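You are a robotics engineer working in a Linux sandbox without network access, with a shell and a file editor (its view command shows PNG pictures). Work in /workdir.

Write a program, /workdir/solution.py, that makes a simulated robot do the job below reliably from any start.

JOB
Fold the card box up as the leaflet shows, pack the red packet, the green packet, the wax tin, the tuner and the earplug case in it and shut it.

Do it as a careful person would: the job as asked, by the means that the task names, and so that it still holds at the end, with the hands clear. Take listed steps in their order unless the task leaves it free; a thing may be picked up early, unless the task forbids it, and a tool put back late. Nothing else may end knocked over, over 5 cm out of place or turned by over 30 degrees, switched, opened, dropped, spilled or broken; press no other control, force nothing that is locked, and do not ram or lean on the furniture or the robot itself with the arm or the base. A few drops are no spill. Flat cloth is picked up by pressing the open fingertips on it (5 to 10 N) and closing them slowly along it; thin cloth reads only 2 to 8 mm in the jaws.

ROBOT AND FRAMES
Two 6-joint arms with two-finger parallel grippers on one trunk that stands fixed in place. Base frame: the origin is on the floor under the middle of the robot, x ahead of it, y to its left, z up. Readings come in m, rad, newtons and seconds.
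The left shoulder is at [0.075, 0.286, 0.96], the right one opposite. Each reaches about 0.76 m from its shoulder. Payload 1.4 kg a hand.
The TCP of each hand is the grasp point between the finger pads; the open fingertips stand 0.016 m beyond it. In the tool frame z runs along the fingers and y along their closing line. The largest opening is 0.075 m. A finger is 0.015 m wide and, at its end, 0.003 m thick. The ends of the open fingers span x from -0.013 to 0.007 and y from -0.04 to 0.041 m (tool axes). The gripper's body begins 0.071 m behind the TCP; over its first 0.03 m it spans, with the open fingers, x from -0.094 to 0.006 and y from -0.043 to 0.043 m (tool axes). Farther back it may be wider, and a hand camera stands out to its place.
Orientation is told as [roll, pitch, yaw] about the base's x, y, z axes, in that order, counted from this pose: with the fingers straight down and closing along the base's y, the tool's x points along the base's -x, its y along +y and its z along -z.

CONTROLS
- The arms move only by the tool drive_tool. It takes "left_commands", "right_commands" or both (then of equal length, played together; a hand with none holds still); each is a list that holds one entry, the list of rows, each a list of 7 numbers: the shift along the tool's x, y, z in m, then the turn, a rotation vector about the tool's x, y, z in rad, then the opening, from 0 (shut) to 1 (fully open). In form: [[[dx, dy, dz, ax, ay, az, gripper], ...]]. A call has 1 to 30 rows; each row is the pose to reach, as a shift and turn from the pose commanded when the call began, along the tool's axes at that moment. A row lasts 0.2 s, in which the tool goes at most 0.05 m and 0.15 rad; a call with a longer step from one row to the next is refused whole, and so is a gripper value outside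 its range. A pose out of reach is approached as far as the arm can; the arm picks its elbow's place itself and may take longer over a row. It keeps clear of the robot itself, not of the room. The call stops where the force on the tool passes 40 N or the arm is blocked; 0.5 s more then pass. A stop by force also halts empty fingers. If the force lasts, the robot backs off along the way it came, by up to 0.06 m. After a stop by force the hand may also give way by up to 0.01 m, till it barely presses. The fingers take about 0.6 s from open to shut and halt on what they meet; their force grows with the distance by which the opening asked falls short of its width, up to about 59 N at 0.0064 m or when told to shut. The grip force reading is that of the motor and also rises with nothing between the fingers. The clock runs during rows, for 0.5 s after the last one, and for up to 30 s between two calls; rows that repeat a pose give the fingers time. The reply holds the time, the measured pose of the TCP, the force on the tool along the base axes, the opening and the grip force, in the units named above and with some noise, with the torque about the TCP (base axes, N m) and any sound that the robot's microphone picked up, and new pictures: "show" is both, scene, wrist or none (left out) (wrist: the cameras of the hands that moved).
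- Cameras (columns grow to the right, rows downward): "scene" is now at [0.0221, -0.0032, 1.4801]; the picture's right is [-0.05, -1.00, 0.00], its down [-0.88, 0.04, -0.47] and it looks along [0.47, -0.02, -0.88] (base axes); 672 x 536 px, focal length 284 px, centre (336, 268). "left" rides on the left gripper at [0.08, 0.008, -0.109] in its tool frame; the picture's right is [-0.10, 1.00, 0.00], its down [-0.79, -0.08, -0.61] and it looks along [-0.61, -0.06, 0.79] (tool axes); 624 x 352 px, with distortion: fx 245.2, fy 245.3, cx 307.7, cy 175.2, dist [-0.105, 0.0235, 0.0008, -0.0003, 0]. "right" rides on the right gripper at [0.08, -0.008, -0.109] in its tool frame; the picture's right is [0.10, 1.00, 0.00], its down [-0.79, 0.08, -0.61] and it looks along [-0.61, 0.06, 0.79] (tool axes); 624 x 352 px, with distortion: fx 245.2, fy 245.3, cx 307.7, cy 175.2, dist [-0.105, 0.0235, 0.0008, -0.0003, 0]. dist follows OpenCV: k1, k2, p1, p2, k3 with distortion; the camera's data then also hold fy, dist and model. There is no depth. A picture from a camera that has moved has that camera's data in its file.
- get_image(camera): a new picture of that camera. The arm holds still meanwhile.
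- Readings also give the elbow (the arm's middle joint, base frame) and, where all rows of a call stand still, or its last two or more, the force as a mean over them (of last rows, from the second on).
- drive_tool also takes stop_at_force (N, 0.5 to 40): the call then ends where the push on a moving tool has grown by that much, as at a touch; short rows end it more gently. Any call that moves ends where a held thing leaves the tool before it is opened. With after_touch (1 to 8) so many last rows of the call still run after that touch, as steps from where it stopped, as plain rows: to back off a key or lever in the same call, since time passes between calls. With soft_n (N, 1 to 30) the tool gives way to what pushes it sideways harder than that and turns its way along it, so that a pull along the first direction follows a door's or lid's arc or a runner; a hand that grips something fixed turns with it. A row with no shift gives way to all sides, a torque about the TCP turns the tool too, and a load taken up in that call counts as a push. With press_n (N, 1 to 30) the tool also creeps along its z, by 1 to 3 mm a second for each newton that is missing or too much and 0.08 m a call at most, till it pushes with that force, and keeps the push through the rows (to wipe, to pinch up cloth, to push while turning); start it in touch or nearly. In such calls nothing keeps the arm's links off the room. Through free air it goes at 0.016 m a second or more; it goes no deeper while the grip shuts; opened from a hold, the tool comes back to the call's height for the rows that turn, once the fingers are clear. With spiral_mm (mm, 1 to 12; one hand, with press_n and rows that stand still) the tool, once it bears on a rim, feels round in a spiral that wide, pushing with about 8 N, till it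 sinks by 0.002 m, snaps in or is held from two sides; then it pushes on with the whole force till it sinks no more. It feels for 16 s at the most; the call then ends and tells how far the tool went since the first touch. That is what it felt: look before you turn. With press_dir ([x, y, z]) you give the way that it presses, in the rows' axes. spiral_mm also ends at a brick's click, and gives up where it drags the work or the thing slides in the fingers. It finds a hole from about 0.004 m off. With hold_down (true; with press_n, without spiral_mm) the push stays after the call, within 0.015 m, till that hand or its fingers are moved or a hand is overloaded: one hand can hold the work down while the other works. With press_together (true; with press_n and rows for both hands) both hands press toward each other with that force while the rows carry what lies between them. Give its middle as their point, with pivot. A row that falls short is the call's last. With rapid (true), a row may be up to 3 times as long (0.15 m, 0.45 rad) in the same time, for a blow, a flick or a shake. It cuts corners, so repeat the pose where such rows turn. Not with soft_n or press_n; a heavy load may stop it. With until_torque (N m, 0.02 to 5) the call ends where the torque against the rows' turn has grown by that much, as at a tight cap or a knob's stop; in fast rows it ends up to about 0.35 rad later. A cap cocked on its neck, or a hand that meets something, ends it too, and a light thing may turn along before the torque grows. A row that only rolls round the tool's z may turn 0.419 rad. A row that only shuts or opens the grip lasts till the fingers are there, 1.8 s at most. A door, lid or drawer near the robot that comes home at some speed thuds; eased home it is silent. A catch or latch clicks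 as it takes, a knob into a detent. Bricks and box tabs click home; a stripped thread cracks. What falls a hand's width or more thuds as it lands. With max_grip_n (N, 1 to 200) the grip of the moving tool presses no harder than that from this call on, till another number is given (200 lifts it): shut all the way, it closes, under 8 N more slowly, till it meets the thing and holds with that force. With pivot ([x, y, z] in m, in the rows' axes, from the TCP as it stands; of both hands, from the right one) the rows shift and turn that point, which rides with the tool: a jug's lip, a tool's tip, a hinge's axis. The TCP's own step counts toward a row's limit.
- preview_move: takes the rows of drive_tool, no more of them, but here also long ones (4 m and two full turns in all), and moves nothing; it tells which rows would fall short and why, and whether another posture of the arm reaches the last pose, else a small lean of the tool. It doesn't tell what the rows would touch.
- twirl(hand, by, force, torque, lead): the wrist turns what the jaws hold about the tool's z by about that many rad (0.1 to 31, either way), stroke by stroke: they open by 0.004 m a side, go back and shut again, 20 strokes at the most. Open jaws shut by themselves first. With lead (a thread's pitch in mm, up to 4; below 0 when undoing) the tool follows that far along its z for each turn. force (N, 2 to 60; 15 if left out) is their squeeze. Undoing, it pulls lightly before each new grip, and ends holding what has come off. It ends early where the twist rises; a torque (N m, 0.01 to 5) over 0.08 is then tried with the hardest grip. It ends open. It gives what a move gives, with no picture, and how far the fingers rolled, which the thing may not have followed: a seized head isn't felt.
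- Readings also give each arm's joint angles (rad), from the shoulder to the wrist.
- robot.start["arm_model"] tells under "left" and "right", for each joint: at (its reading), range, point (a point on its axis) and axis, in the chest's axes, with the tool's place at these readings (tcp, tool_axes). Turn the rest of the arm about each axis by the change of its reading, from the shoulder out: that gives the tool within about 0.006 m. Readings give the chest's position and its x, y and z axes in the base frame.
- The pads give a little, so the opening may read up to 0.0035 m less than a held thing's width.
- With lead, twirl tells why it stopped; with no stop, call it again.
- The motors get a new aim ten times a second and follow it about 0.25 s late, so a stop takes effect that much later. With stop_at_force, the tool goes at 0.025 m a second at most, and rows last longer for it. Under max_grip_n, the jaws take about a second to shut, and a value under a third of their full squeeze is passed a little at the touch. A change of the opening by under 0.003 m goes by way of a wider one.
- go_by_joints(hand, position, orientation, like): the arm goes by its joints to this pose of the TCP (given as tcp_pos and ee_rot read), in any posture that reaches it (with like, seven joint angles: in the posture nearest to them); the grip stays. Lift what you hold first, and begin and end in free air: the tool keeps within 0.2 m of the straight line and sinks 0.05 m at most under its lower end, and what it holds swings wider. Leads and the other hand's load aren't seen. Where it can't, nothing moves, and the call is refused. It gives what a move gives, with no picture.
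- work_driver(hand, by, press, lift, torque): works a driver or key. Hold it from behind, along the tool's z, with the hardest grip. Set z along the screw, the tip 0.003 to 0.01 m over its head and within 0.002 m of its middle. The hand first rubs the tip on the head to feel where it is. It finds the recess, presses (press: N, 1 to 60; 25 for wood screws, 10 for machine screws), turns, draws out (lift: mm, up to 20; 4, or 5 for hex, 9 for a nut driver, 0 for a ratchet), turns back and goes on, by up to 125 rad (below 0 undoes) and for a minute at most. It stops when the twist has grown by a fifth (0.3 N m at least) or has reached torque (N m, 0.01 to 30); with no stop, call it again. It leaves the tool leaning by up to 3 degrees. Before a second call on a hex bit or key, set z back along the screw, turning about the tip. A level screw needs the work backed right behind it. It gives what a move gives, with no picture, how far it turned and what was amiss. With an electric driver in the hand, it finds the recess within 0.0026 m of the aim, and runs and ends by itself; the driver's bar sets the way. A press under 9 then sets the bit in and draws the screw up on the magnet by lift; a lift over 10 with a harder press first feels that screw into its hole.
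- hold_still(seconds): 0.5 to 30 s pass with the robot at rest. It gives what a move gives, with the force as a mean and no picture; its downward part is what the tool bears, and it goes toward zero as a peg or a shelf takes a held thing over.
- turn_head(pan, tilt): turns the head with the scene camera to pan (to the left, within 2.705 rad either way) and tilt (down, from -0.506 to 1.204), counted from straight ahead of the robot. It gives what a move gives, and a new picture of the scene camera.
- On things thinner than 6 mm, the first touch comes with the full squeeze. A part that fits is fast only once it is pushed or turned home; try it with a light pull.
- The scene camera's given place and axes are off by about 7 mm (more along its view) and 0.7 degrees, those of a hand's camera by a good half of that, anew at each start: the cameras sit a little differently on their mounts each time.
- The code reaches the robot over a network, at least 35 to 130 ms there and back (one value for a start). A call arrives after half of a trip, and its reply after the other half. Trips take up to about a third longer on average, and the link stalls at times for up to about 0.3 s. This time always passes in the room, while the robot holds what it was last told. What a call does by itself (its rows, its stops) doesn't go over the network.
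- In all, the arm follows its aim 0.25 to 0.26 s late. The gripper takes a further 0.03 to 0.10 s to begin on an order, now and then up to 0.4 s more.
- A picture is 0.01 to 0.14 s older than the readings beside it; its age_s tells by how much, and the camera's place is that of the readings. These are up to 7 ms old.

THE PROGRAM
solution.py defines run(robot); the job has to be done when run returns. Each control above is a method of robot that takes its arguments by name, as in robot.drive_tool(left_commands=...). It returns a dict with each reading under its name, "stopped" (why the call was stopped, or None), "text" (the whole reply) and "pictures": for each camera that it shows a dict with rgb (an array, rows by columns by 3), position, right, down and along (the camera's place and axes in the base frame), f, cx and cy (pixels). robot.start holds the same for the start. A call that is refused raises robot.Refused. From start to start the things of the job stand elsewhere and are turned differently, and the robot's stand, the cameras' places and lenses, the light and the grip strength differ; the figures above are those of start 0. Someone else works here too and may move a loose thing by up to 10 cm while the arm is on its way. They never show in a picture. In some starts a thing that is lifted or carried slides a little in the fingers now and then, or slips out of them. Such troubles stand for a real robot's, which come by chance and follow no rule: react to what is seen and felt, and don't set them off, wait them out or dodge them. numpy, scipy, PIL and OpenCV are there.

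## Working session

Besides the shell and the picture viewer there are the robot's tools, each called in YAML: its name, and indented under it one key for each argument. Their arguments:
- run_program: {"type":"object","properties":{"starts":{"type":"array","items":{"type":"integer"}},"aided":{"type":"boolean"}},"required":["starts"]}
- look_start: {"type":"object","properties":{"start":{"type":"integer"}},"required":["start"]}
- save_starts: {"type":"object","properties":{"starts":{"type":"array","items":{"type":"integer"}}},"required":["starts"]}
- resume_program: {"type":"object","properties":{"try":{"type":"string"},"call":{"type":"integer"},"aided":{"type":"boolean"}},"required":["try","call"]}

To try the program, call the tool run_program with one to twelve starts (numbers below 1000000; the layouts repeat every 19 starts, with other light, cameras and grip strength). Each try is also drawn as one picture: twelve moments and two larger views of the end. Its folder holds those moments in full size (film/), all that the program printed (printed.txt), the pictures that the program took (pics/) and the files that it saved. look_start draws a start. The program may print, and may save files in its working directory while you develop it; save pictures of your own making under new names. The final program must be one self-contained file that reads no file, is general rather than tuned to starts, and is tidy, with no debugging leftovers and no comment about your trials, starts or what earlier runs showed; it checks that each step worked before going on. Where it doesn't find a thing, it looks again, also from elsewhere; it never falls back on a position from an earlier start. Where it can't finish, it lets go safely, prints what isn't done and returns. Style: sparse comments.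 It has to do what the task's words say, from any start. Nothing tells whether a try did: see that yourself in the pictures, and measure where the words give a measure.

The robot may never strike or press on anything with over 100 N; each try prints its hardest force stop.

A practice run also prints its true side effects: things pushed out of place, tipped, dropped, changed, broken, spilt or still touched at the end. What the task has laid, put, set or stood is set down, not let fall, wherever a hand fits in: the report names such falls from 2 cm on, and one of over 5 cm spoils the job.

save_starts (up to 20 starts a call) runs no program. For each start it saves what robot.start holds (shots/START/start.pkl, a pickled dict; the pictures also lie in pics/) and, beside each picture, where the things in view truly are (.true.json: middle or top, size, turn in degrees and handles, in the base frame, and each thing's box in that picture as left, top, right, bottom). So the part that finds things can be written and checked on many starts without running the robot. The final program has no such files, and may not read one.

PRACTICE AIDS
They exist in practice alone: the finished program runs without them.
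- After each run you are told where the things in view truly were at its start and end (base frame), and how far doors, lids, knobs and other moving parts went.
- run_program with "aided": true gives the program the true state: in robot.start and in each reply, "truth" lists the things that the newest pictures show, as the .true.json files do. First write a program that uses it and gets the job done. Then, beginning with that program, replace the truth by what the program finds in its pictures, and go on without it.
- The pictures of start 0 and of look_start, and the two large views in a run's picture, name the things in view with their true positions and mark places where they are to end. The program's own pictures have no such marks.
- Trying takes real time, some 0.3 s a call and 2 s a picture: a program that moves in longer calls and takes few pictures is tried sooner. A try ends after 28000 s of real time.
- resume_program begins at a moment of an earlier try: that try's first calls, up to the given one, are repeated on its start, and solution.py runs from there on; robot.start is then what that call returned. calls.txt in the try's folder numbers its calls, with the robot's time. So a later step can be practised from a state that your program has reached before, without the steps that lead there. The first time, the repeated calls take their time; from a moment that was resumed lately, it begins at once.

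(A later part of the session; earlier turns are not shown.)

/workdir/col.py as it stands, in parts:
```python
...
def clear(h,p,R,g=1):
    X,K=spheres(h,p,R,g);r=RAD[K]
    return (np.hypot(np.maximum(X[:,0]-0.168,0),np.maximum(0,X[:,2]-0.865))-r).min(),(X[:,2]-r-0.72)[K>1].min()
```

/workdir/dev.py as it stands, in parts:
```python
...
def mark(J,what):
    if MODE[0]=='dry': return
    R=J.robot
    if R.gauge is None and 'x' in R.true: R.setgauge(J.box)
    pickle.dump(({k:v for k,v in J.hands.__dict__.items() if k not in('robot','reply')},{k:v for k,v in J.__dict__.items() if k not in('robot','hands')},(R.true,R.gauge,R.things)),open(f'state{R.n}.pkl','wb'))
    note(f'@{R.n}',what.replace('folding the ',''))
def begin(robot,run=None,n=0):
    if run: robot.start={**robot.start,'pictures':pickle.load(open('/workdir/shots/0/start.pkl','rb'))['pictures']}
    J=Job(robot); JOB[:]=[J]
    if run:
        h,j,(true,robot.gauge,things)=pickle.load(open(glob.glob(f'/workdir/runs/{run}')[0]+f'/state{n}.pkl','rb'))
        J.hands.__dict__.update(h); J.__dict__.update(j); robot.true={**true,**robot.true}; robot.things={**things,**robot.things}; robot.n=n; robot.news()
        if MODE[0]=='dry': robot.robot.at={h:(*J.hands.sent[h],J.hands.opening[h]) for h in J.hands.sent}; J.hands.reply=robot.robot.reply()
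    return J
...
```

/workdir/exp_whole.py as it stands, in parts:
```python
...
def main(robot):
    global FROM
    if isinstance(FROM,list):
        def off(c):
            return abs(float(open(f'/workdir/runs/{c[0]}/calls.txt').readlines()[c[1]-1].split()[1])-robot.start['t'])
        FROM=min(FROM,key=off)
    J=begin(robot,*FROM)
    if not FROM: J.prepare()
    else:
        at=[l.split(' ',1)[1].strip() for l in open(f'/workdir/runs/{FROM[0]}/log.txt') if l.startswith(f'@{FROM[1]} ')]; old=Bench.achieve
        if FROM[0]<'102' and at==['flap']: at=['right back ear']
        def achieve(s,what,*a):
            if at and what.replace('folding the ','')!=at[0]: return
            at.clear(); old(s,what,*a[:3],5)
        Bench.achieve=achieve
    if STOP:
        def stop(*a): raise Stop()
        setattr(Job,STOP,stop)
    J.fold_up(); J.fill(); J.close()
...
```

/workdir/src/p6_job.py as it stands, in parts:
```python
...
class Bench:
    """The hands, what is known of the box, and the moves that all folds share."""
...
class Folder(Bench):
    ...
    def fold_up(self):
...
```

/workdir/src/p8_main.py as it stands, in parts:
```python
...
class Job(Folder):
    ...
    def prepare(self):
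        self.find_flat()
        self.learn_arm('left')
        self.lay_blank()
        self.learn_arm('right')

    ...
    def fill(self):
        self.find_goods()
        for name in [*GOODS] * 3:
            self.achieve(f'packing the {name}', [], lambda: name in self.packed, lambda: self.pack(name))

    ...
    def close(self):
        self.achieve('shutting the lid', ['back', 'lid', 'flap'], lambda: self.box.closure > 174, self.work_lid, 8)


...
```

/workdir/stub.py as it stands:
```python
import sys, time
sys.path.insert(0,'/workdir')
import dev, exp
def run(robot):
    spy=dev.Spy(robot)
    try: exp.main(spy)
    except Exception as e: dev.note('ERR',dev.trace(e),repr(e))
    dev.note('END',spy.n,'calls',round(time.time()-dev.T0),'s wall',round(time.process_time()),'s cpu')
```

resume_program:
  try: "119_start615"
  call: 169
  aided: true

```text
start 615: the program ran to its end; ended at 421 s after 3 calls; force stops 0; side effects: none; picture: runs/120_start615/film.png
truly, at the start (base frame, m): card box middle [0.386, 0.158, 0.721], turned -97.0 degrees; red packet middle [0.536, -0.289, 0.734], turned -156.0 degrees; card box inside top [0.388, 0.158, 0.723], turned -97.0 degrees; green packet middle [0.455, -0.325, 0.734], turned -156.0 degrees; wax tin middle [0.509, -0.224, 0.734], turned -156.0 degrees; tuner middle [0.427, -0.261, 0.734], turned -156.0 degrees; earplug case middle [0.441, -0.18, 0.734], turned -156.0 degrees; card box right front ear middle [0.277, 0.056, 0.721], turned to -0.0 degrees (shut 90.0, open 0.0); card box right side middle [0.373, 0.045, 0.721], turned to 0.0 degrees (shut 90.0, open 0.0); card box front wall middle [0.292, 0.169, 0.721], turned to -0.0 degrees (shut 90.0, open 0.0); card box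 wall top middle [0.267, 0.172, 0.721], turned to -0.0 degrees (shut 90.0, open 0.0); card box inner wall middle [0.241, 0.175, 0.721], turned to 0.0 degrees (shut 90.0, open 0.0); card box right back ear middle [0.466, 0.034, 0.721], turned to 0.0 degrees (shut 90.0, open 0.0); card box back wall middle [0.48, 0.147, 0.721], turned to -0.0 degrees (shut 90.0, open 0.0); card box left front ear middle [0.303, 0.283, 0.721], turned to -0.0 degrees (shut 90.0, open 0.0); card box left side middle [0.399, 0.272, 0.721], turned to 0.0 degrees (shut 90.0, open 0.0)
truly, at the end (base frame, m): card box middle [0.39, 0.304, 0.722], turned -11.0 degrees; red packet middle [0.536, -0.289, 0.734], turned -156.0 degrees; card box inside top [0.39, 0.306, 0.723], turned -11.0 degrees; green packet middle [0.455, -0.325, 0.734], turned -156.0 degrees; wax tin middle [0.509, -0.224, 0.734], turned -156.0 degrees; earplug case middle [0.441, -0.18, 0.734], turned -156.0 degrees; card box left back ear middle [0.312, 0.415, 0.743], turned to -0.9 degrees (shut 90.0, open 0.0); card box left side middle [0.294, 0.323, 0.743], turned to 73.0 degrees (shut 90.0, open 0.0); card box left lid wing middle [0.324, 0.507, 0.722], turned to 0.3 degrees (shut 90.0, open 0.0); card box back wall middle [0.408, 0.397, 0.722], turned to 0.0 degrees (shut 90.0, open 0.0); card box lid middle [0.426, 0.484, 0.722], turned to 0.0 degrees (shut 90.0, open 0.0); card box left front ear middle [0.304, 0.243, 0.751], turned to 73.3 degrees (shut 90.0, open 0.0); card box lid flap middle [0.442, 0.567, 0.722], turned to -0.0 degrees (shut 90.0, open 0.0); card box right back ear middle [0.502, 0.377, 0.744], turned to -0.9 degrees (shut 90.0, open 0.0); card box right side middle [0.484, 0.286, 0.744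], turned to 80.0 degrees (shut 90.0, open 0.0); goods tray middle [0.468, -0.243, 0.726], turned -156.0 degrees
truly, parts that move: card box right front ear turns from 90 (shut) to 0 (open) degrees: -0 at the start, -5.5 to 119.3 on the way, 69.7 at the end; card box right side turns from 90 (shut) to 0 (open) degrees: 0 at the start, 0 to 138.3 on the way, 80 at the end; card box front wall turns from 90 (shut) to 0 (open) degrees: -0 at the start, -0.2 to 0.4 on the way, -0.2 at the end; card box wall top turns from 90 (shut) to 0 (open) degrees: -0 at the start, -0 to 24.2 on the way, 7.5 at the end; card box inner wall turns from 90 (shut) to 0 (open) degrees: 0 at the start, 0 to 23.7 on the way, 5.3 at the end; card box right back ear turns from 90 (shut) to 0 (open) degrees: 0 at the start, -5.7 to 0.4 on the way, -0.9 at the end; card box back wall turns from 90 (shut) to 0 (open) degrees: -0 at the start, -0.5 to 0.2 on the way, 0 at the end; card box left front ear turns from 90 (shut) to 0 (open) degrees: -0 at the start, -4.5 to 125 on the way, 73.3 at the end
scene [('back wall', 0)]
right [('back wall', 0)]
left [('back wall', 0)]
```

resume_program:
  try: "119_start615"
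  call: 182
  aided: true

```text
start 615: the program ran to its end; ended at 460 s after 3 calls; force stops 0; side effects: none; picture: runs/121_start615/film.png
truly, at the start (base frame, m): card box middle [0.386, 0.158, 0.721], turned -97.0 degrees; red packet middle [0.536, -0.289, 0.734], turned -156.0 degrees; card box inside top [0.388, 0.158, 0.723], turned -97.0 degrees; green packet middle [0.455, -0.325, 0.734], turned -156.0 degrees; wax tin middle [0.509, -0.224, 0.734], turned -156.0 degrees; tuner middle [0.427, -0.261, 0.734], turned -156.0 degrees; earplug case middle [0.441, -0.18, 0.734], turned -156.0 degrees; card box right front ear middle [0.277, 0.056, 0.721], turned to -0.0 degrees (shut 90.0, open 0.0); card box right side middle [0.373, 0.045, 0.721], turned to 0.0 degrees (shut 90.0, open 0.0); card box front wall middle [0.292, 0.169, 0.721], turned to -0.0 degrees (shut 90.0, open 0.0); card box wall top middle [0.267, 0.172, 0.721], turned to -0.0 degrees (shut 90.0, open 0.0); card box inner wall middle [0.241, 0.175, 0.721], turned to 0.0 degrees (shut 90.0, open 0.0); card box right back ear middle [0.466, 0.034, 0.721], turned to 0.0 degrees (shut 90.0, open 0.0); card box back wall middle [0.48, 0.147, 0.721], turned to -0.0 degrees (shut 90.0, open 0.0); card box left front ear middle [0.303, 0.283, 0.721], turned to -0.0 degrees (shut 90.0, open 0.0); card box left side middle [0.399, 0.272, 0.721], turned to 0.0 degrees (shut 90.0, open 0.0)
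truly, at the end (base frame, m): card box middle [0.39, 0.304, 0.722], turned -11.0 degrees; red packet middle [0.536, -0.289, 0.734], turned -156.0 degrees; card box inside top [0.39, 0.305, 0.723], turned -11.0 degrees; green packet middle [0.455, -0.325, 0.734], turned -156.0 degrees; wax tin middle [0.509, -0.224, 0.734], turned -156.0 degrees; tuner middle [0.427, -0.261, 0.734], turned -156.0 degrees; earplug case middle [0.441, -0.18, 0.734], turned -156.0 degrees; card box left back ear middle [0.311, 0.415, 0.743], turned to -0.9 degrees (shut 90.0, open 0.0); card box left side middle [0.293, 0.323, 0.743], turned to 73.0 degrees (shut 90.0, open 0.0); card box left lid wing middle [0.323, 0.506, 0.722], turned to 0.3 degrees (shut 90.0, open 0.0); card box back wall middle [0.408, 0.396, 0.722], turned to -0.0 degrees (shut 90.0, open 0.0); card box lid middle [0.425, 0.484, 0.721], turned to 0.0 degrees (shut 90.0, open 0.0); card box left front ear middle [0.304, 0.243, 0.751], turned to 73.6 degrees (shut 90.0, open 0.0); card box lid flap middle [0.441, 0.567, 0.722], turned to 0.0 degrees (shut 90.0, open 0.0); card box right back ear middle [0.501, 0.377, 0.744], turned to -0.8 degrees (shut 90.0, open 0.0); card box right side middle [0.483, 0.285, 0.744], turned to 80.2 degrees (shut 90.0, open 0.0)
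truly, parts that move: card box right front ear turns from 90 (shut) to 0 (open) degrees: -0 at the start, -0 to 77.4 on the way, 70.1 at the end; card box right side turns from 90 (shut) to 0 (open) degrees: 0 at the start, 0 to 80.2 on the way, 80.2 at the end; card box front wall turns from 90 (shut) to 0 (open) degrees: -0 at the start, -0.2 to -0 on the way, -0 at the end; card box wall top turns from 90 (shut) to 0 (open) degrees: -0 at the start, -0 to 113.9 on the way, 63.3 at the end; card box inner wall turns from 90 (shut) to 0 (open) degrees: 0 at the start, 0 to 19.2 on the way, 6.8 at the end; card box right back ear turns from 90 (shut) to 0 (open) degrees: 0 at the start, -0.9 to 0 on the way, -0.8 at the end; card box back wall turns from 90 (shut) to 0 (open) degrees: -0 at the start, -0.1 to -0 on the way, -0 at the end; card box left front ear turns from 90 (shut) to 0 (open) degrees: -0 at the start, -0 to 77.4 on the way, 73.6 at the end
scene [('back wall', 0)]
right [('back wall', 0)]
left [('back wall', 0)]
```

```bash
cd /workdir && cat > solution.py <<'E'
def run(robot):
    s=robot.start
    print({k:[round(float(x),4) for x in __import__('numpy').atleast_1d(s[k])] for k in ('right_tcp_pos','right_ee_rot','right_wrist_force','right_finger_gap','left_finger_gap')})
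    for c in ('scene','right','left'):
        r=robot.get_image(camera=c)
E
```

```text
(no output)
```

resume_program:
  try: "119_start615"
  call: 224

```text
start 615: the program ran to its end; ended at 538 s after 3 calls; force stops 0; side effects: kit box inner is still touched; kit box right side is still touched; kit box right back ear is still touched; picture: runs/122_start615/film.png
truly, at the start (base frame, m): card box middle [0.386, 0.158, 0.721], turned -97.0 degrees; red packet middle [0.536, -0.289, 0.734], turned -156.0 degrees; card box inside top [0.388, 0.158, 0.723], turned -97.0 degrees; green packet middle [0.455, -0.325, 0.734], turned -156.0 degrees; wax tin middle [0.509, -0.224, 0.734], turned -156.0 degrees; tuner middle [0.427, -0.261, 0.734], turned -156.0 degrees; earplug case middle [0.441, -0.18, 0.734], turned -156.0 degrees; card box right front ear middle [0.277, 0.056, 0.721], turned to -0.0 degrees (shut 90.0, open 0.0); card box right side middle [0.373, 0.045, 0.721], turned to 0.0 degrees (shut 90.0, open 0.0); card box front wall middle [0.292, 0.169, 0.721], turned to -0.0 degrees (shut 90.0, open 0.0); card box wall top middle [0.267, 0.172, 0.721], turned to -0.0 degrees (shut 90.0, open 0.0); card box inner wall middle [0.241, 0.175, 0.721], turned to 0.0 degrees (shut 90.0, open 0.0); card box right back ear middle [0.466, 0.034, 0.721], turned to 0.0 degrees (shut 90.0, open 0.0); card box back wall middle [0.48, 0.147, 0.721], turned to -0.0 degrees (shut 90.0, open 0.0); card box left front ear middle [0.303, 0.283, 0.721], turned to -0.0 degrees (shut 90.0, open 0.0); card box left side middle [0.399, 0.272, 0.721], turned to 0.0 degrees (shut 90.0, open 0.0)
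truly, at the end (base frame, m): card box middle [0.37, 0.186, 0.721], turned -20.0 degrees; red packet middle [0.536, -0.289, 0.734], turned -156.0 degrees; card box inside top [0.37, 0.187, 0.723], turned -20.0 degrees; card box wall top middle [0.344, 0.116, 0.767], turned to 76.3 degrees (shut 90.0, open 0.0); card box inner wall middle [0.353, 0.139, 0.773], turned to 11.3 degrees (shut 90.0, open 0.0); card box front wall middle [0.344, 0.115, 0.744], turned to 81.9 degrees (shut 90.0, open 0.0); card box right side middle [0.455, 0.154, 0.744], turned to 91.4 degrees (shut 90.0, open 0.0); card box right front ear middle [0.405, 0.1, 0.743], turned to 89.3 degrees (shut 90.0, open 0.0); card box right back ear middle [0.487, 0.242, 0.744], turned to -0.8 degrees (shut 90.0, open 0.0); card box back wall middle [0.402, 0.274, 0.721], turned to 0.1 degrees (shut 90.0, open 0.0); card box left side middle [0.282, 0.218, 0.744], turned to 85.5 degrees (shut 90.0, open 0.0); card box right lid wing middle [0.531, 0.325, 0.722], turned to 0.4 degrees (shut 90.0, open 0.0); card box lid middle [0.432, 0.358, 0.722], turned to -0.0 degrees (shut 90.0, open 0.0); card box left back ear middle [0.314, 0.305, 0.744], turned to 0.6 degrees (shut 90.0, open 0.0); card box left lid wing middle [0.336, 0.396, 0.722], turned to 0.3 degrees (shut 90.0, open 0.0); card box lid flap middle [0.461, 0.437, 0.722], turned to 0.0 degrees (shut 90.0, open 0.0)
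truly, parts that move: card box right front ear turns from 90 (shut) to 0 (open) degrees: -0 at the start, -0 to 116.8 on the way, 89.3 at the end; card box right side turns from 90 (shut) to 0 (open) degrees: 0 at the start, 0 to 91.4 on the way, 91.4 at the end; card box front wall turns from 90 (shut) to 0 (open) degrees: -0 at the start, -0 to 94.4 on the way, 81.9 at the end; card box wall top turns from 90 (shut) to 0 (open) degrees: -0 at the start, -0 to 89.8 on the way, 76.3 at the end; card box inner wall turns from 90 (shut) to 0 (open) degrees: 0 at the start, 0 to 15 on the way, 11.3 at the end; card box right back ear turns from 90 (shut) to 0 (open) degrees: 0 at the start, -0.8 to 0 on the way, -0.8 at the end; card box back wall turns from 90 (shut) to 0 (open) degrees: -0 at the start, -0.6 to 0.7 on the way, 0.1 at the end; card box left front ear turns from 90 (shut) to 0 (open) degrees: -0 at the start, -0 to 116.7 on the way, 88.5 at the end
{'right_tcp_pos': [0.3602, 0.1335, 0.7939], 'right_ee_rot': [-0.684, 0.284, 2.669], 'right_wrist_force': [-0.1, -1.5, 3.8], 'right_finger_gap': [0.0473], 'left_finger_gap': [0.0021]}
```

resume_program:
  try: "119_start615"
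  call: 228

```text
start 615: the program ran to its end; ended at 543 s after 3 calls; force stops 0; side effects: kit box front is still touched; kit box inner is still touched; kit box right side is still touched; kit box right back ear is still touched; picture: runs/123_start615/film.png
truly, at the start (base frame, m): card box middle [0.386, 0.158, 0.721], turned -97.0 degrees; red packet middle [0.536, -0.289, 0.734], turned -156.0 degrees; card box inside top [0.388, 0.158, 0.723], turned -97.0 degrees; green packet middle [0.455, -0.325, 0.734], turned -156.0 degrees; wax tin middle [0.509, -0.224, 0.734], turned -156.0 degrees; tuner middle [0.427, -0.261, 0.734], turned -156.0 degrees; earplug case middle [0.441, -0.18, 0.734], turned -156.0 degrees; card box right front ear middle [0.277, 0.056, 0.721], turned to -0.0 degrees (shut 90.0, open 0.0); card box right side middle [0.373, 0.045, 0.721], turned to 0.0 degrees (shut 90.0, open 0.0); card box front wall middle [0.292, 0.169, 0.721], turned to -0.0 degrees (shut 90.0, open 0.0); card box wall top middle [0.267, 0.172, 0.721], turned to -0.0 degrees (shut 90.0, open 0.0); card box inner wall middle [0.241, 0.175, 0.721], turned to 0.0 degrees (shut 90.0, open 0.0); card box right back ear middle [0.466, 0.034, 0.721], turned to 0.0 degrees (shut 90.0, open 0.0); card box back wall middle [0.48, 0.147, 0.721], turned to -0.0 degrees (shut 90.0, open 0.0); card box left front ear middle [0.303, 0.283, 0.721], turned to -0.0 degrees (shut 90.0, open 0.0); card box left side middle [0.399, 0.272, 0.721], turned to 0.0 degrees (shut 90.0, open 0.0)
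truly, at the end (base frame, m): card box middle [0.37, 0.186, 0.721], turned -20.0 degrees; red packet middle [0.536, -0.289, 0.734], turned -156.0 degrees; card box inside top [0.37, 0.187, 0.723], turned -20.0 degrees; green packet middle [0.455, -0.325, 0.734], turned -156.0 degrees; wax tin middle [0.509, -0.224, 0.734], turned -156.0 degrees; tuner middle [0.427, -0.261, 0.734], turned -156.0 degrees; earplug case middle [0.441, -0.18, 0.734], turned -156.0 degrees; card box inner wall middle [0.352, 0.139, 0.751], turned to 36.0 degrees (shut 90.0, open 0.0); card box wall top middle [0.346, 0.12, 0.766], turned to 97.6 degrees (shut 90.0, open 0.0); card box front wall middle [0.345, 0.118, 0.744], turned to 87.9 degrees (shut 90.0, open 0.0); card box right front ear middle [0.405, 0.1, 0.743], turned to 89.5 degrees (shut 90.0, open 0.0); card box right side middle [0.455, 0.154, 0.744], turned to 91.5 degrees (shut 90.0, open 0.0); card box right back ear middle [0.487, 0.242, 0.744], turned to -0.8 degrees (shut 90.0, open 0.0); card box back wall middle [0.402, 0.274, 0.721], turned to 0.1 degrees (shut 90.0, open 0.0); card box left side middle [0.284, 0.217, 0.744], turned to 90.2 degrees (shut 90.0, open 0.0); card box right lid wing middle [0.531, 0.325, 0.722], turned to 0.4 degrees (shut 90.0, open 0.0)
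truly, parts that move: card box right front ear turns from 90 (shut) to 0 (open) degrees: -0 at the start, -0 to 89.5 on the way, 89.5 at the end; card box right side turns from 90 (shut) to 0 (open) degrees: 0 at the start, 0 to 91.5 on the way, 91.5 at the end; card box front wall turns from 90 (shut) to 0 (open) degrees: -0 at the start, -0 to 87.9 on the way, 87.9 at the end; card box wall top turns from 90 (shut) to 0 (open) degrees: -0 at the start, -0 to 97.6 on the way, 97.6 at the end; card box inner wall turns from 90 (shut) to 0 (open) degrees: 0 at the start, 0 to 36.1 on the way, 36 at the end; card box right back ear turns from 90 (shut) to 0 (open) degrees: 0 at the start, -0.8 to 0 on the way, -0.8 at the end; card box back wall turns from 90 (shut) to 0 (open) degrees: -0 at the start, -0 to 0.2 on the way, 0.1 at the end; card box left front ear turns from 90 (shut) to 0 (open) degrees: -0 at the start, -0 to -0 on the way, -0 at the end
{'right_tcp_pos': [0.368, 0.1429, 0.7739], 'right_ee_rot': [-0.157, 0.365, 2.831], 'right_wrist_force': [0.6, 4.2, 3.2], 'right_finger_gap': [0.0341], 'left_finger_gap': [0.0021]}
```

resume_program:
  try: "119_start615"
  call: 233

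```text
start 615: the program ran to its end; ended at 549 s after 3 calls; force stops 0; side effects: kit box front is still touched; kit box inner is still touched; kit box right side is still touched; picture: runs/124_start615/film.png
truly, at the start (base frame, m): card box middle [0.386, 0.158, 0.721], turned -97.0 degrees; red packet middle [0.536, -0.289, 0.734], turned -156.0 degrees; card box inside top [0.388, 0.158, 0.723], turned -97.0 degrees; green packet middle [0.455, -0.325, 0.734], turned -156.0 degrees; wax tin middle [0.509, -0.224, 0.734], turned -156.0 degrees; tuner middle [0.427, -0.261, 0.734], turned -156.0 degrees; earplug case middle [0.441, -0.18, 0.734], turned -156.0 degrees; card box right front ear middle [0.277, 0.056, 0.721], turned to -0.0 degrees (shut 90.0, open 0.0); card box right side middle [0.373, 0.045, 0.721], turned to 0.0 degrees (shut 90.0, open 0.0); card box front wall middle [0.292, 0.169, 0.721], turned to -0.0 degrees (shut 90.0, open 0.0); card box wall top middle [0.267, 0.172, 0.721], turned to -0.0 degrees (shut 90.0, open 0.0); card box inner wall middle [0.241, 0.175, 0.721], turned to 0.0 degrees (shut 90.0, open 0.0); card box right back ear middle [0.466, 0.034, 0.721], turned to 0.0 degrees (shut 90.0, open 0.0); card box back wall middle [0.48, 0.147, 0.721], turned to -0.0 degrees (shut 90.0, open 0.0); card box left front ear middle [0.303, 0.283, 0.721], turned to -0.0 degrees (shut 90.0, open 0.0); card box left side middle [0.399, 0.272, 0.721], turned to 0.0 degrees (shut 90.0, open 0.0)
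truly, at the end (base frame, m): card box middle [0.37, 0.183, 0.721], turned -19.0 degrees; red packet middle [0.536, -0.289, 0.734], turned -156.0 degrees; card box inside top [0.371, 0.185, 0.723], turned -19.0 degrees; green packet middle [0.455, -0.325, 0.734], turned -156.0 degrees; wax tin middle [0.509, -0.224, 0.734], turned -156.0 degrees; tuner middle [0.427, -0.261, 0.734], turned -156.0 degrees; card box wall top middle [0.348, 0.118, 0.767], turned to 79.7 degrees (shut 90.0, open 0.0); card box inner wall middle [0.351, 0.126, 0.746], turned to 87.4 degrees (shut 90.0, open 0.0); card box front wall middle [0.347, 0.115, 0.744], turned to 88.6 degrees (shut 90.0, open 0.0); card box right front ear middle [0.407, 0.098, 0.743], turned to 89.6 degrees (shut 90.0, open 0.0); card box right side middle [0.457, 0.154, 0.744], turned to 91.2 degrees (shut 90.0, open 0.0); card box right back ear middle [0.487, 0.242, 0.744], turned to -0.8 degrees (shut 90.0, open 0.0); card box back wall middle [0.401, 0.272, 0.721], turned to 0.1 degrees (shut 90.0, open 0.0); card box left side middle [0.284, 0.213, 0.744], turned to 89.9 degrees (shut 90.0, open 0.0); card box right lid wing middle [0.529, 0.326, 0.722], turned to 0.4 degrees (shut 90.0, open 0.0); card box lid middle [0.429, 0.357, 0.722], turned to -0.1 degrees (shut 90.0, open 0.0)
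truly, parts that move: card box right front ear turns from 90 (shut) to 0 (open) degrees: -0 at the start, -0 to 89.6 on the way, 89.6 at the end; card box right side turns from 90 (shut) to 0 (open) degrees: 0 at the start, 0 to 91.7 on the way, 91.2 at the end; card box front wall turns from 90 (shut) to 0 (open) degrees: -0 at the start, -0 to 88.6 on the way, 88.6 at the end; card box wall top turns from 90 (shut) to 0 (open) degrees: -0 at the start, -0 to 97.6 on the way, 79.7 at the end; card box inner wall turns from 90 (shut) to 0 (open) degrees: 0 at the start, 0 to 87.4 on the way, 87.4 at the end; card box right back ear turns from 90 (shut) to 0 (open) degrees: 0 at the start, -0.8 to 0 on the way, -0.8 at the end; card box back wall turns from 90 (shut) to 0 (open) degrees: -0 at the start, -0 to 0.2 on the way, 0.1 at the end; card box left front ear turns from 90 (shut) to 0 (open) degrees: -0 at the start, -0 to -0 on the way, -0 at the end
{'right_tcp_pos': [0.3664, 0.1322, 0.7732], 'right_ee_rot': [-0.155, 0.342, 2.833], 'right_wrist_force': [0.6, 1.8, 3.0], 'right_finger_gap': [0.0142], 'left_finger_gap': [0.0021]}
```

```bash
cd /workdir && for r in 104_start405 104_start411; do grep -A16 -m1 "hold_side:3" runs/$r/trace.txt | tail -11 | cut -c1-170; grep -A19 -m1 "hold_side:3" runs/$r/trace.txt | tail -3 | cut -c1-170; echo; done; for f in runs/{083,088,09?,10?}_start*/log.txt; do o=$(awk '/locking the front/{p=1} /back ear|flap|wing/{p=0} p' $f | grep -A1 squeezed | tr '\n' ';' | cut -c1-150); [ -n "$o" ] && echo "${f:5:12} $o"; done | tail -42
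```

```text
249 hold_side:314 l(97,61,29) e(1,3,4) F(3,3,2) g2.1/52 z=4
250 hold_side:315 l(90,62,26) e(18,-2,29) F(4,4,11) g2.0/50 rfe=89 rs=92 z=-0
251 lean:361 r(24,-41,31) e(3,13,16) F(-0,-2,3) g37.0/0 front=87 top=96 inner=24 ls=90
252 lean:361 r(27,-41,30) e(4,15,23) F(-1,-6,4) g29.4/2 inner=34
253 lean:361 r(27,-39,21) e(4,14,26) F(-1,-2,7) g34.1/1 inner=39
254 lean:361 r(29,-39,21) e(0,4,8) F(-1,-6,4) g34.1/2 
255 lean:361 r(29,-47,20) e(-1,13,10) F(-1,0,2) g16.6/51 top=86 inner=77
256 lean:361 r(31,-50,20) e(0,10,9) F(-2,-1,2) g11.1/50 front=89 top=71 inner=103
257 lean:361 r(29,-50,21) e(-0,11,10) F(1,0,3) g10.4/46 inner=107
258 lean:361 r(33,-53,23) e(2,8,12) F(-1,-4,1) g9.5/43 z=4
259 lean:361 r(30,-52,21) e(0,9,10) F(3,1,3) g9.4/42 inner=111 z=0
260 lean:361 r(30,-52,21) e(1,9,10) F(0,4,2) g10.0/14 
261 roll_front:384 r(31,-54,21) e(1,13,12) F(0,3,2) g10.0/13 l(90,58,30) e(-1,0,4) F(-1,-1,-1) g2.0/51 
262 let_go:162 l(87,72,57) e(-3,-3,-5) F(-5,-2,0) g25.5/0 top=76 inner=104 z=4 tilt=4

224 hold_side:314 l(93,59,24) e(-3,1,-1) F(2,2,0) g2.2/56 inner=15 z=6 tilt=4
225 hold_side:315 l(88,61,22) e(15,-3,24) F(5,4,6) g1.9/56 rfe=89 inner=12 rs=92 z=-0 tilt=0
226 lean:361 r(25,-38,37) e(3,16,21) F(-1,-4,4) g37.6/0 top=92 inner=17 ls=90
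227 lean:361 r(25,-37,35) e(0,0,0) F(0,7,0) g28.8/1 front=88 top=97 inner=28 stopped in row 2 (right hand): the held thing left the tool; the commanded pose is now the me
228 lean:361 r(26,-40,32) e(3,16,25) F(-2,-6,6) g25.3/3 inner=32
229 lean:361 r(27,-39,15) e(4,13,20) F(-1,-7,6) g24.7/3 inner=55
230 lean:361 r(28,-35,16) e(-1,8,4) F(-0,-3,1) g34.2/2 inner=45
231 lean:361 r(28,-45,15) e(-1,15,5) F(-1,2,1) g16.4/51 top=82 inner=84
232 lean:361 r(32,-50,16) e(1,10,5) F(-1,0,1) g10.3/42 top=70 inner=107 z=2
233 lean:361 r(30,-51,16) e(1,10,5) F(1,4,2) g10.1/40 front=90
234 lean:361 r(33,-55,18) e(2,6,7) F(-2,2,1) g8.8/56 y=171 yaw=-18 inner=110 z=6 tilt=4
235 lean:361 r(30,-55,16) e(1,6,5) F(2,6,-0) g8.8/56 z=0 tilt=1
236 lean:361 r(29,-55,16) e(0,6,5) F(1,2,-0) g10.2/12 top=74 inner=106
237 roll_front:384 r(30,-56,15) e(0,12,7) F(0,4,0) g9.7/12 l(89,52,26) e(-2,-5,0) F(-1,-2,-1) g2.4/56 

083_start20/  squeezed 9.2 y=172 yaw=-17 front=90 inner=110 ls=89;  > top=77 inner=102 !x+3 !top+11 !ls-5 ?inner105;
083_start24/  squeezed 9.2 y=176 yaw=-16 top=70 front=90 inner=110 ls=89 rbe=-3;  > top=77 inner=102 !top-6 ?inner103;
083_start25/  squeezed 9.4 front=90 inner=111 ls=90 rbe=-2;  > y=171 top=76 inner=102 !top+8 ?inner106;
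083_start27/  squeezed 17.9 y=179 lfe=90 front=91 top=30 inner=134 ls=90;  > y=186 lfe=81 front=50 top=16 inner=82 ls=82 rfe=80 rs=82 !top-17 !inner+22 ?front50;--
083_start31/  squeezed 9.1 y=175 front=90 top=70 inner=110 ls=90;  > top=82 inner=97;
083_start32/  squeezed 9.2 yaw=-17 front=90 inner=110 rbe=-2 ls=89;  > y=170 top=78 inner=101 !top-18 ?inner104;
083_start34/  squeezed 9.2 y=172 inner=110 front=90 ls=89;  > inner=101 top=78 !top-6 !ls-13 ?front87 ?inner104;
083_start36/  squeezed 8.8 y=168 inner=110 front=90 ls=90;  > inner=101 top=78 !top-5 !ls-13 ?inner104;
088_start40/  squeezed 8.9 y=185 front=90 top=70 inner=110 ls=90;  > top=80 inner=98 ?front90 ?inner97;
088_start41/  squeezed 9.6 inner=110 top=70 front=90 ls=90;  > y=177 inner=98 top=81 ?front90 ?inner97;
088_start42/  squeezed 9.4 x=371 y=174 front=90 top=69 inner=111 ls=90;  > top=82 inner=97 ?front90 ?inner97;
088_start47/  squeezed 9.5 front=90 inner=111 ls=90;  > y=176 top=76 inner=102 !top+8 ?front80 ?inner91;
088_start48/  squeezed 9.1 y=178 ls=89 front=90 inner=110;  > top=79 inner=100 !top-19 !ls-11 ?front87 ?inner107;
088_start49/  squeezed 9.4 y=173 front=90 top=69 inner=111 ls=90;  > top=80 inner=98 ?inner97;
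088_start52/  squeezed 9.0 y=175 front=90 inner=110 ls=90;  > top=80 inner=99 !top-8 !inner+6 !rfe-16 !ls-13;
088_start54/  squeezed 9.2 y=177 yaw=-17 ls=90 inner=110 front=90;  > inner=101 top=78 !ls-12 ?front85 ?top85 ?inner105;
088_start56/  squeezed 9.2 y=180 front=90 inner=110 ls=90;  > top=78 inner=101 !top+7 ?front76 ?inner91;
097_start59/  squeezed 9.0 y=177 yaw=-18 inner=109 front=90 rs=88 ls=89;  > inner=98 top=81 ?front90 ?inner97;
097_start62/  squeezed 9.2 front=90 top=70 inner=110;  > y=172 top=81 inner=98 ?front90 ?inner97;
097_start63/  squeezed 9.5 y=172 front=90 top=70 inner=110 ls=90;  > top=81 inner=98 ?front90 ?inner97;
097_start64/  squeezed 9.7 front=90 top=70 inner=110 ls=90;  > y=168 top=81 inner=98 ?front90 ?inner97;
097_start65/  squeezed 9.3 front=90 top=69 inner=111 rbe=-2;  > y=182 inner=109 !lfe-13 ?front87 ?inner104;--; squeezed 8.9 x=371 front=90 top=71 inner=109;  > top
097_start69/  squeezed 9.3 y=165 front=90 top=70 inner=110 ls=90;  > top=81 inner=98 ?inner97;
097_start70/  squeezed 9.4 y=171 front=90 top=71 inner=109 ls=90;  > top=81 inner=98 ?inner97;
097_start72/  squeezed 8.8 y=176 inner=109 top=71 ls=90 front=90;  > inner=98 top=81 ?front90 ?top82 ?inner97;
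097_start74/  squeezed 16.1 inner=66 top=94 front=89 ls=90;  > x=350 y=155 inner=37 top=69 front=49 ls=82 rfe=81 rs=82 !x+3 !top+15 !inner+67 !rfe-6 !ls-5;--; sque
097_start77/  squeezed 9.1 y=178 front=90 top=69 inner=111 ls=90;  > top=81 inner=98;
101_start204  squeezed 9.4 y=173 front=90 top=69 inner=111 ls=90;  > top=80 inner=98 ?inner97;
101_start209  squeezed 9.3 y=174 front=90 top=69 inner=111 ls=89;  > top=81 inner=98 ?front90 ?top82 ?inner97;
101_start21/  squeezed 9.0 y=175 inner=109 top=71 front=90 ls=89;  > inner=98 top=81 ?front90 ?inner97;
101_start210  squeezed 9.8 y=178 front=90 top=70 inner=110 ls=90;  > top=82 inner=98 ?inner97;
101_start211  squeezed 15.2 x=334 front=88 inner=78 ls=90;  > x=323 y=174 rfe=83 rs=85 front=50 top=69 inner=43 ls=85 !top+14 ?front54 ?inner105;--; squeezed 9.1 f
101_start212  squeezed 9.2 y=181 front=90 top=71 inner=109 ls=90;  > top=81 inner=98 ?front90 ?top82 ?inner97;
101_start213  squeezed 8.9 y=167 inner=111 top=69 front=90 ls=90;  > inner=98 top=81 ?front90 ?inner97;
101_start215  squeezed 10.2 front=90 top=70 ls=90 inner=108;  > y=169 ?inner104;
101_start217  squeezed 8.7 y=175 ls=90 front=90 top=70 inner=110;  > top=80 inner=98 ?front90 ?inner97;
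104_start401  squeezed 9.6 yaw=-17 inner=111 top=69 front=90 ls=90;  > y=186 inner=98 top=81 ?front90 ?inner97;
104_start405  squeezed 9.4 front=90 inner=111 ls=89;  > y=177 top=78 inner=101 !x+3 !top-7 ?front88 ?inner103;
104_start406  squeezed 9.1 y=173 front=90 inner=109 ls=90;  > top=80 inner=99 !top-10 ?front88 ?inner104;
104_start411  squeezed 8.8 y=171 front=90 top=70 inner=110 rbe=-2 ls=90;  > top=80 inner=98 ?front90 ?inner97;
104_start413  squeezed 9.5 y=180 front=90 top=70 inner=110 ls=90;  > top=82 inner=98 ?front90 ?inner97;
104_start415  squeezed 9.2 y=178 ls=90 inner=110 top=70 front=90 rbe=-2;  > inner=98 top=81 ?front90 ?top82 ?inner97;
```

```bash
cd /workdir; cp stub.py solution.py; cat > exp.py <<'E'
from dev import *
MODE[0]='eye'
class Stop(Exception): pass
def main(robot):
    global FROM
    if isinstance(FROM,list):
        def off(c):
            return abs(float(open(f'/workdir/runs/{c[0]}/calls.txt').readlines()[c[1]-1].split()[1])-robot.start['t'])
        FROM=min(FROM,key=off)
    J=begin(robot,*FROM); at=[]; old=Bench.achieve
    if not FROM: J.prepare()
    else: at=[l.split(' ',1)[1].strip() for l in open(f'/workdir/runs/{FROM[0]}/log.txt') if l.startswith(f'@{FROM[1]} ')]
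    def achieve(s,what,*a):
        if at and what.replace('folding the ','')!=at[0]: return
        if STOP and STOP in what: raise Stop()
        at.clear(); old(s,what,*a[:3],6)
    Bench.achieve=achieve
    J.fold_up(); J.fill(); J.close()
FROM=()
STOP='back ear'
E
```

```text
(no output)
```

run_program:
  starts: [615,612,614,603]
  aided: true

```text
start 615: the program ran to its end; ended at 642 s after 284 calls; force stops 0; side effects: none; picture: runs/125_start615/film.png
truly, at the start (base frame, m): card box middle [0.386, 0.158, 0.721], turned -97.0 degrees; red packet middle [0.536, -0.289, 0.734], turned -156.0 degrees; card box inside top [0.388, 0.158, 0.723], turned -97.0 degrees; green packet middle [0.455, -0.325, 0.734], turned -156.0 degrees; wax tin middle [0.509, -0.224, 0.734], turned -156.0 degrees; tuner middle [0.427, -0.261, 0.734], turned -156.0 degrees; earplug case middle [0.441, -0.18, 0.734], turned -156.0 degrees; card box right front ear middle [0.277, 0.056, 0.721], turned to -0.0 degrees (shut 90.0, open 0.0); card box right side middle [0.373, 0.045, 0.721], turned to 0.0 degrees (shut 90.0, open 0.0); card box front wall middle [0.292, 0.169, 0.721], turned to -0.0 degrees (shut 90.0, open 0.0); card box wall top middle [0.267, 0.172, 0.721], turned to -0.0 degrees (shut 90.0, open 0.0); card box inner wall middle [0.241, 0.175, 0.721], turned to 0.0 degrees (shut 90.0, open 0.0); card box right back ear middle [0.466, 0.034, 0.721], turned to 0.0 degrees (shut 90.0, open 0.0); card box back wall middle [0.48, 0.147, 0.721], turned to -0.0 degrees (shut 90.0, open 0.0); card box left front ear middle [0.303, 0.283, 0.721], turned to -0.0 degrees (shut 90.0, open 0.0); card box left side middle [0.399, 0.272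, 0.721], turned to 0.0 degrees (shut 90.0, open 0.0)
truly, at the end (base frame, m): card box middle [0.37, 0.17, 0.722], turned -19.0 degrees; red packet middle [0.536, -0.289, 0.734], turned -156.0 degrees; card box inside top [0.371, 0.172, 0.723], turned -19.0 degrees; green packet middle [0.455, -0.325, 0.734], turned -156.0 degrees; wax tin middle [0.509, -0.224, 0.734], turned -156.0 degrees; earplug case middle [0.441, -0.18, 0.734], turned -156.0 degrees; card box left lid wing middle [0.333, 0.38, 0.722], turned to 0.4 degrees (shut 90.0, open 0.0); card box left back ear middle [0.314, 0.289, 0.744], turned to -0.5 degrees (shut 90.0, open 0.0); card box lid middle [0.431, 0.343, 0.722], turned to 0.1 degrees (shut 90.0, open 0.0); card box lid flap middle [0.458, 0.423, 0.722], turned to 0.1 degrees (shut 90.0, open 0.0); card box back wall middle [0.401, 0.259, 0.722], turned to -0.1 degrees (shut 90.0, open 0.0); card box left side middle [0.284, 0.201, 0.744], turned to 89.2 degrees (shut 90.0, open 0.0); goods tray middle [0.468, -0.243, 0.726], turned -156.0 degrees; card box wall top middle [0.348, 0.106, 0.767], turned to 90.5 degrees (shut 90.0, open 0.0); card box front wall middle [0.347, 0.103, 0.744], turned to 89.4 degrees (shut 90.0, open 0.0); card box right lid wing middle [0.53, 0.312, 0.722], turned to 0.7 degrees (shut 90.0, open 0.0)
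truly, parts that move: card box right front ear turns from 90 (shut) to 0 (open) degrees: -0 at the start, -5.6 to 119.8 on the way, 89.6 at the end; card box right side turns from 90 (shut) to 0 (open) degrees: 0 at the start, 0 to 138.4 on the way, 91.4 at the end; card box front wall turns from 90 (shut) to 0 (open) degrees: -0 at the start, -0.3 to 94.1 on the way, 89.4 at the end; card box wall top turns from 90 (shut) to 0 (open) degrees: -0 at the start, -0 to 111.2 on the way, 90.5 at the end; card box inner wall turns from 90 (shut) to 0 (open) degrees: 0 at the start, 0 to 110.6 on the way, 88.6 at the end; card box right back ear turns from 90 (shut) to 0 (open) degrees: 0 at the start, -5.8 to 0.6 on the way, -1.3 at the end; card box back wall turns from 90 (shut) to 0 (open) degrees: -0 at the start, -1.8 to 1 on the way, -0.1 at the end; card box left front ear turns from 90 (shut) to 0 (open) degrees: -0 at the start, -4.6 to 131.1 on the way, 89.6 at the end

start 612: the program ran to its end; ended at 671 s after 275 calls; force stops 0; side effects: none; picture: runs/125_start612/film.png
truly, at the start (base frame, m): card box middle [0.444, 0.169, 0.721], turned -102.0 degrees; red packet middle [0.593, -0.152, 0.734], turned -20.0 degrees; card box inside top [0.446, 0.168, 0.723], turned -102.0 degrees; green packet middle [0.677, -0.182, 0.734], turned -20.0 degrees; wax tin middle [0.568, -0.217, 0.734], turned -20.0 degrees; tuner middle [0.652, -0.247, 0.734], turned -20.0 degrees; earplug case middle [0.587, -0.296, 0.734], turned -20.0 degrees; card box right front ear middle [0.326, 0.077, 0.721], turned to -0.0 degrees (shut 90.0, open 0.0); card box inner wall middle [0.302, 0.198, 0.721], turned to 0.0 degrees (shut 90.0, open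 0.0); card box wall top middle [0.326, 0.193, 0.721], turned to -0.0 degrees (shut 90.0, open 0.0); card box right side middle [0.421, 0.057, 0.721], turned to 0.0 degrees (shut 90.0, open 0.0); card box front wall middle [0.352, 0.188, 0.721], turned to -0.0 degrees (shut 90.0, open 0.0); goods tray middle [0.61, -0.232, 0.726], turned -20.0 degrees; card box right back ear middle [0.513, 0.038, 0.721], turned to 0.0 degrees (shut 90.0, open 0.0); card box left front ear middle [0.372, 0.3, 0.721], turned to -0.0 degrees (shut 90.0, open 0.0); card box back wall middle [0.536, 0.15, 0.721], turned to -0.0 degrees (shut 90.0, open 0.0)
truly, at the end (base frame, m): card box middle [0.363, 0.17, 0.722], turned -20.0 degrees; red packet middle [0.593, -0.152, 0.734], turned -20.0 degrees; card box inside top [0.363, 0.172, 0.723], turned -20.0 degrees; green packet middle [0.677, -0.182, 0.734], turned -20.0 degrees; wax tin middle [0.568, -0.217, 0.734], turned -20.0 degrees; tuner middle [0.652, -0.247, 0.734], turned -20.0 degrees; earplug case middle [0.587, -0.296, 0.734], turned -20.0 degrees; card box left lid wing middle [0.329, 0.381, 0.722], turned to 0.2 degrees (shut 90.0, open 0.0); card box left back ear middle [0.309, 0.29, 0.744], turned to 0.5 degrees (shut 90.0, open 0.0); card box lid flap middle [0.455, 0.421, 0.722], turned to -0.0 degrees (shut 90.0, open 0.0); card box lid middle [0.426, 0.342, 0.722], turned to 0.0 degrees (shut 90.0, open 0.0); card box back wall middle [0.395, 0.259, 0.722], turned to -0.0 degrees (shut 90.0, open 0.0); card box left side middle [0.277, 0.202, 0.744], turned to 89.3 degrees (shut 90.0, open 0.0); card box wall top middle [0.339, 0.106, 0.766], turned to 91.1 degrees (shut 90.0, open 0.0); card box right lid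 wing middle [0.525, 0.309, 0.722], turned to 0.6 degrees (shut 90.0, open 0.0); card box front wall middle [0.338, 0.103, 0.744], turned to 89.4 degrees (shut 90.0, open 0.0)
truly, parts that move: card box right front ear turns from 90 (shut) to 0 (open) degrees: -0 at the start, -5.7 to 124.4 on the way, 89.6 at the end; card box inner wall turns from 90 (shut) to 0 (open) degrees: 0 at the start, 0 to 110.4 on the way, 88 at the end; card box wall top turns from 90 (shut) to 0 (open) degrees: -0 at the start, -0 to 115.8 on the way, 91.1 at the end; card box right side turns from 90 (shut) to 0 (open) degrees: 0 at the start, -0.1 to 138.5 on the way, 91.1 at the end; card box front wall turns from 90 (shut) to 0 (open) degrees: -0 at the start, -0.2 to 93.8 on the way, 89.4 at the end; card box right back ear turns from 90 (shut) to 0 (open) degrees: 0 at the start, -5.9 to 0.4 on the way, -1.1 at the end; card box left front ear turns from 90 (shut) to 0 (open) degrees: -0 at the start, -5.4 to 131.4 on the way, 89.6 at the end; card box back wall turns from 90 (shut) to 0 (open) degrees: -0 at the start, -1.7 to 1.1 on the way, -0 at the end

start 614: the program ran to its end; ended at 640 s after 271 calls; force stops 0; side effects: none; picture: runs/125_start614/film.png
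truly, at the start (base frame, m): card box middle [0.347, 0.179, 0.721], turned -74.0 degrees; red packet middle [0.553, -0.138, 0.734], turned -120.0 degrees; card box inside top [0.349, 0.179, 0.723], turned -74.0 degrees; green packet middle [0.509, -0.216, 0.734], turned -120.0 degrees; wax tin middle [0.494, -0.102, 0.734], turned -120.0 degrees; tuner middle [0.449, -0.18, 0.734], turned -120.0 degrees; earplug case middle [0.412, -0.108, 0.734], turned -120.0 degrees; goods tray middle [0.471, -0.141, 0.726], turned -120.0 degrees; card box front wall middle [0.257, 0.152, 0.721], turned to -0.0 degrees (shut 90.0, open 0.0); card box wall top middle [0.232, 0.145, 0.721], turned to -0.0 degrees (shut 90.0, open 0.0); card box right side middle [0.379, 0.069, 0.721], turned to 0.0 degrees (shut 90.0, open 0.0); card box right front ear middle [0.286, 0.042, 0.721], turned to -0.0 degrees (shut 90.0, open 0.0); card box inner wall middle [0.207, 0.138, 0.721], turned to 0.0 degrees (shut 90.0, open 0.0); card box back wall middle [0.438, 0.205, 0.721], turned to -0.0 degrees (shut 90.0, open 0.0); card box left side middle [0.316, 0.288, 0.721], turned to 0.0 degrees (shut 90.0, open 0.0); card box left front ear middle [0.223, 0.261, 0.721], turned to -0.0 degrees (shut 90.0, open 0.0)
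truly, at the end (base frame, m): card box middle [0.38, 0.173, 0.722], turned -20.0 degrees; red packet middle [0.553, -0.138, 0.734], turned -120.0 degrees; card box inside top [0.38, 0.174, 0.723], turned -20.0 degrees; green packet middle [0.509, -0.216, 0.734], turned -120.0 degrees; wax tin middle [0.494, -0.102, 0.734], turned -120.0 degrees; tuner middle [0.449, -0.18, 0.734], turned -120.0 degrees; earplug case middle [0.412, -0.108, 0.734], turned -120.0 degrees; card box left lid wing middle [0.346, 0.383, 0.722], turned to 0.2 degrees (shut 90.0, open 0.0); card box left back ear middle [0.325, 0.292, 0.744], turned to -0.2 degrees (shut 90.0, open 0.0); card box lid middle [0.442, 0.345, 0.722], turned to 0.1 degrees (shut 90.0, open 0.0); card box lid flap middle [0.471, 0.424, 0.722], turned to 0.1 degrees (shut 90.0, open 0.0); card box back wall middle [0.412, 0.261, 0.722], turned to -0.0 degrees (shut 90.0, open 0.0); card box left side middle [0.293, 0.204, 0.744], turned to 89.2 degrees (shut 90.0, open 0.0); goods tray middle [0.471, -0.141, 0.726], turned -120.0 degrees; card box wall top middle [0.356, 0.108, 0.767], turned to 90.1 degrees (shut 90.0, open 0.0); card box right lid wing middle [0.541, 0.312, 0.722], turned to 0.7 degrees (shut 90.0, open 0.0)
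truly, parts that move: card box front wall turns from 90 (shut) to 0 (open) degrees: -0 at the start, -0.2 to 94 on the way, 89.4 at the end; card box wall top turns from 90 (shut) to 0 (open) degrees: -0 at the start, -0 to 107.7 on the way, 90.1 at the end; card box right side turns from 90 (shut) to 0 (open) degrees: 0 at the start, 0 to 138.6 on the way, 91.6 at the end; card box right front ear turns from 90 (shut) to 0 (open) degrees: -0 at the start, -5.8 to 119.5 on the way, 89.6 at the end; card box inner wall turns from 90 (shut) to 0 (open) degrees: 0 at the start, 0 to 110.8 on the way, 89 at the end; card box back wall turns from 90 (shut) to 0 (open) degrees: -0 at the start, -1.8 to 0.9 on the way, -0 at the end; card box left side turns from 90 (shut) to 0 (open) degrees: 0 at the start, 0 to 138.5 on the way, 89.2 at the end; card box left front ear turns from 90 (shut) to 0 (open) degrees: -0 at the start, -5.6 to 127.4 on the way, 89.6 at the end

start 603: the program ran to its end; ended at 686 s after 291 calls; force stops 0; side effects: none; picture: runs/125_start603/film.png
truly, at the start (base frame, m): card box middle [0.35, 0.199, 0.721], turned -63.0 degrees; red packet middle [0.359, -0.051, 0.734], turned -24.0 degrees; card box inside top [0.352, 0.2, 0.723], turned -63.0 degrees; green packet middle [0.44, -0.087, 0.734], turned -24.0 degrees; wax tin middle [0.329, -0.114, 0.734], turned -24.0 degrees; tuner middle [0.411, -0.151, 0.734], turned -24.0 degrees; earplug case middle [0.343, -0.195, 0.734], turned -24.0 degrees; card box right side middle [0.403, 0.098, 0.721], turned to 0.0 degrees (shut 90.0, open 0.0); card box front wall middle [0.267, 0.156, 0.721], turned to -0.0 degrees (shut 90.0, open 0.0); card box back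 wall middle [0.434, 0.243, 0.721], turned to -0.0 degrees (shut 90.0, open 0.0); goods tray middle [0.37, -0.132, 0.726], turned -24.0 degrees; card box right front ear middle [0.317, 0.054, 0.721], turned to -0.0 degrees (shut 90.0, open 0.0); card box wall top middle [0.244, 0.144, 0.721], turned to -0.0 degrees (shut 90.0, open 0.0); card box right back ear middle [0.486, 0.141, 0.721], turned to 0.0 degrees (shut 90.0, open 0.0); card box inner wall middle [0.221, 0.132, 0.721], turned to 0.0 degrees (shut 90.0, open 0.0); card box left side middle [0.298, 0.301, 0.721], turned to 0.0 degrees (shut 90.0, open 0.0)
truly, at the end (base frame, m): card box middle [0.377, 0.179, 0.722], turned -21.0 degrees; red packet middle [0.359, -0.051, 0.734], turned -24.0 degrees; card box inside top [0.377, 0.181, 0.723], turned -21.0 degrees; green packet middle [0.44, -0.087, 0.734], turned -24.0 degrees; wax tin middle [0.329, -0.114, 0.734], turned -24.0 degrees; tuner middle [0.411, -0.151, 0.734], turned -24.0 degrees; card box left lid wing middle [0.347, 0.39, 0.722], turned to 0.2 degrees (shut 90.0, open 0.0); card box left back ear middle [0.325, 0.3, 0.744], turned to 1.1 degrees (shut 90.0, open 0.0); goods tray middle [0.37, -0.132, 0.726], turned -24.0 degrees; card box lid middle [0.443, 0.35, 0.722], turned to 0.0 degrees (shut 90.0, open 0.0); card box lid flap middle [0.473, 0.429, 0.721], turned to 0.0 degrees (shut 90.0, open 0.0); card box left side middle [0.291, 0.212, 0.744], turned to 88.3 degrees (shut 90.0, open 0.0); card box back wall middle [0.411, 0.267, 0.722], turned to -0.0 degrees (shut 90.0, open 0.0); card box wall top middle [0.352, 0.115, 0.768], turned to 70.3 degrees (shut 90.0, open 0.0); card box right back ear middle [0.497, 0.233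, 0.744], turned to -0.5 degrees (shut 90.0, open 0.0); card box front wall middle [0.351, 0.112, 0.744], turned to 89.6 degrees (shut 90.0, open 0.0)
truly, parts that move: card box right side turns from 90 (shut) to 0 (open) degrees: 0 at the start, -0.1 to 138.7 on the way, 88.3 at the end; card box front wall turns from 90 (shut) to 0 (open) degrees: -0 at the start, -0.2 to 93.9 on the way, 89.6 at the end; card box back wall turns from 90 (shut) to 0 (open) degrees: -0 at the start, -0.5 to 0.9 on the way, -0 at the end; card box right front ear turns from 90 (shut) to 0 (open) degrees: -0 at the start, -6 to 123.5 on the way, 89.6 at the end; card box wall top turns from 90 (shut) to 0 (open) degrees: -0 at the start, -0 to 111.1 on the way, 70.3 at the end; card box right back ear turns from 90 (shut) to 0 (open) degrees: 0 at the start, -6.2 to 0.4 on the way, -0.5 at the end; card box inner wall turns from 90 (shut) to 0 (open) degrees: 0 at the start, 0 to 109.6 on the way, 107.3 at the end; card box left side turns from 90 (shut) to 0 (open) degrees: 0 at the start, -0.1 to 138.4 on the way, 88.3 at the end
```

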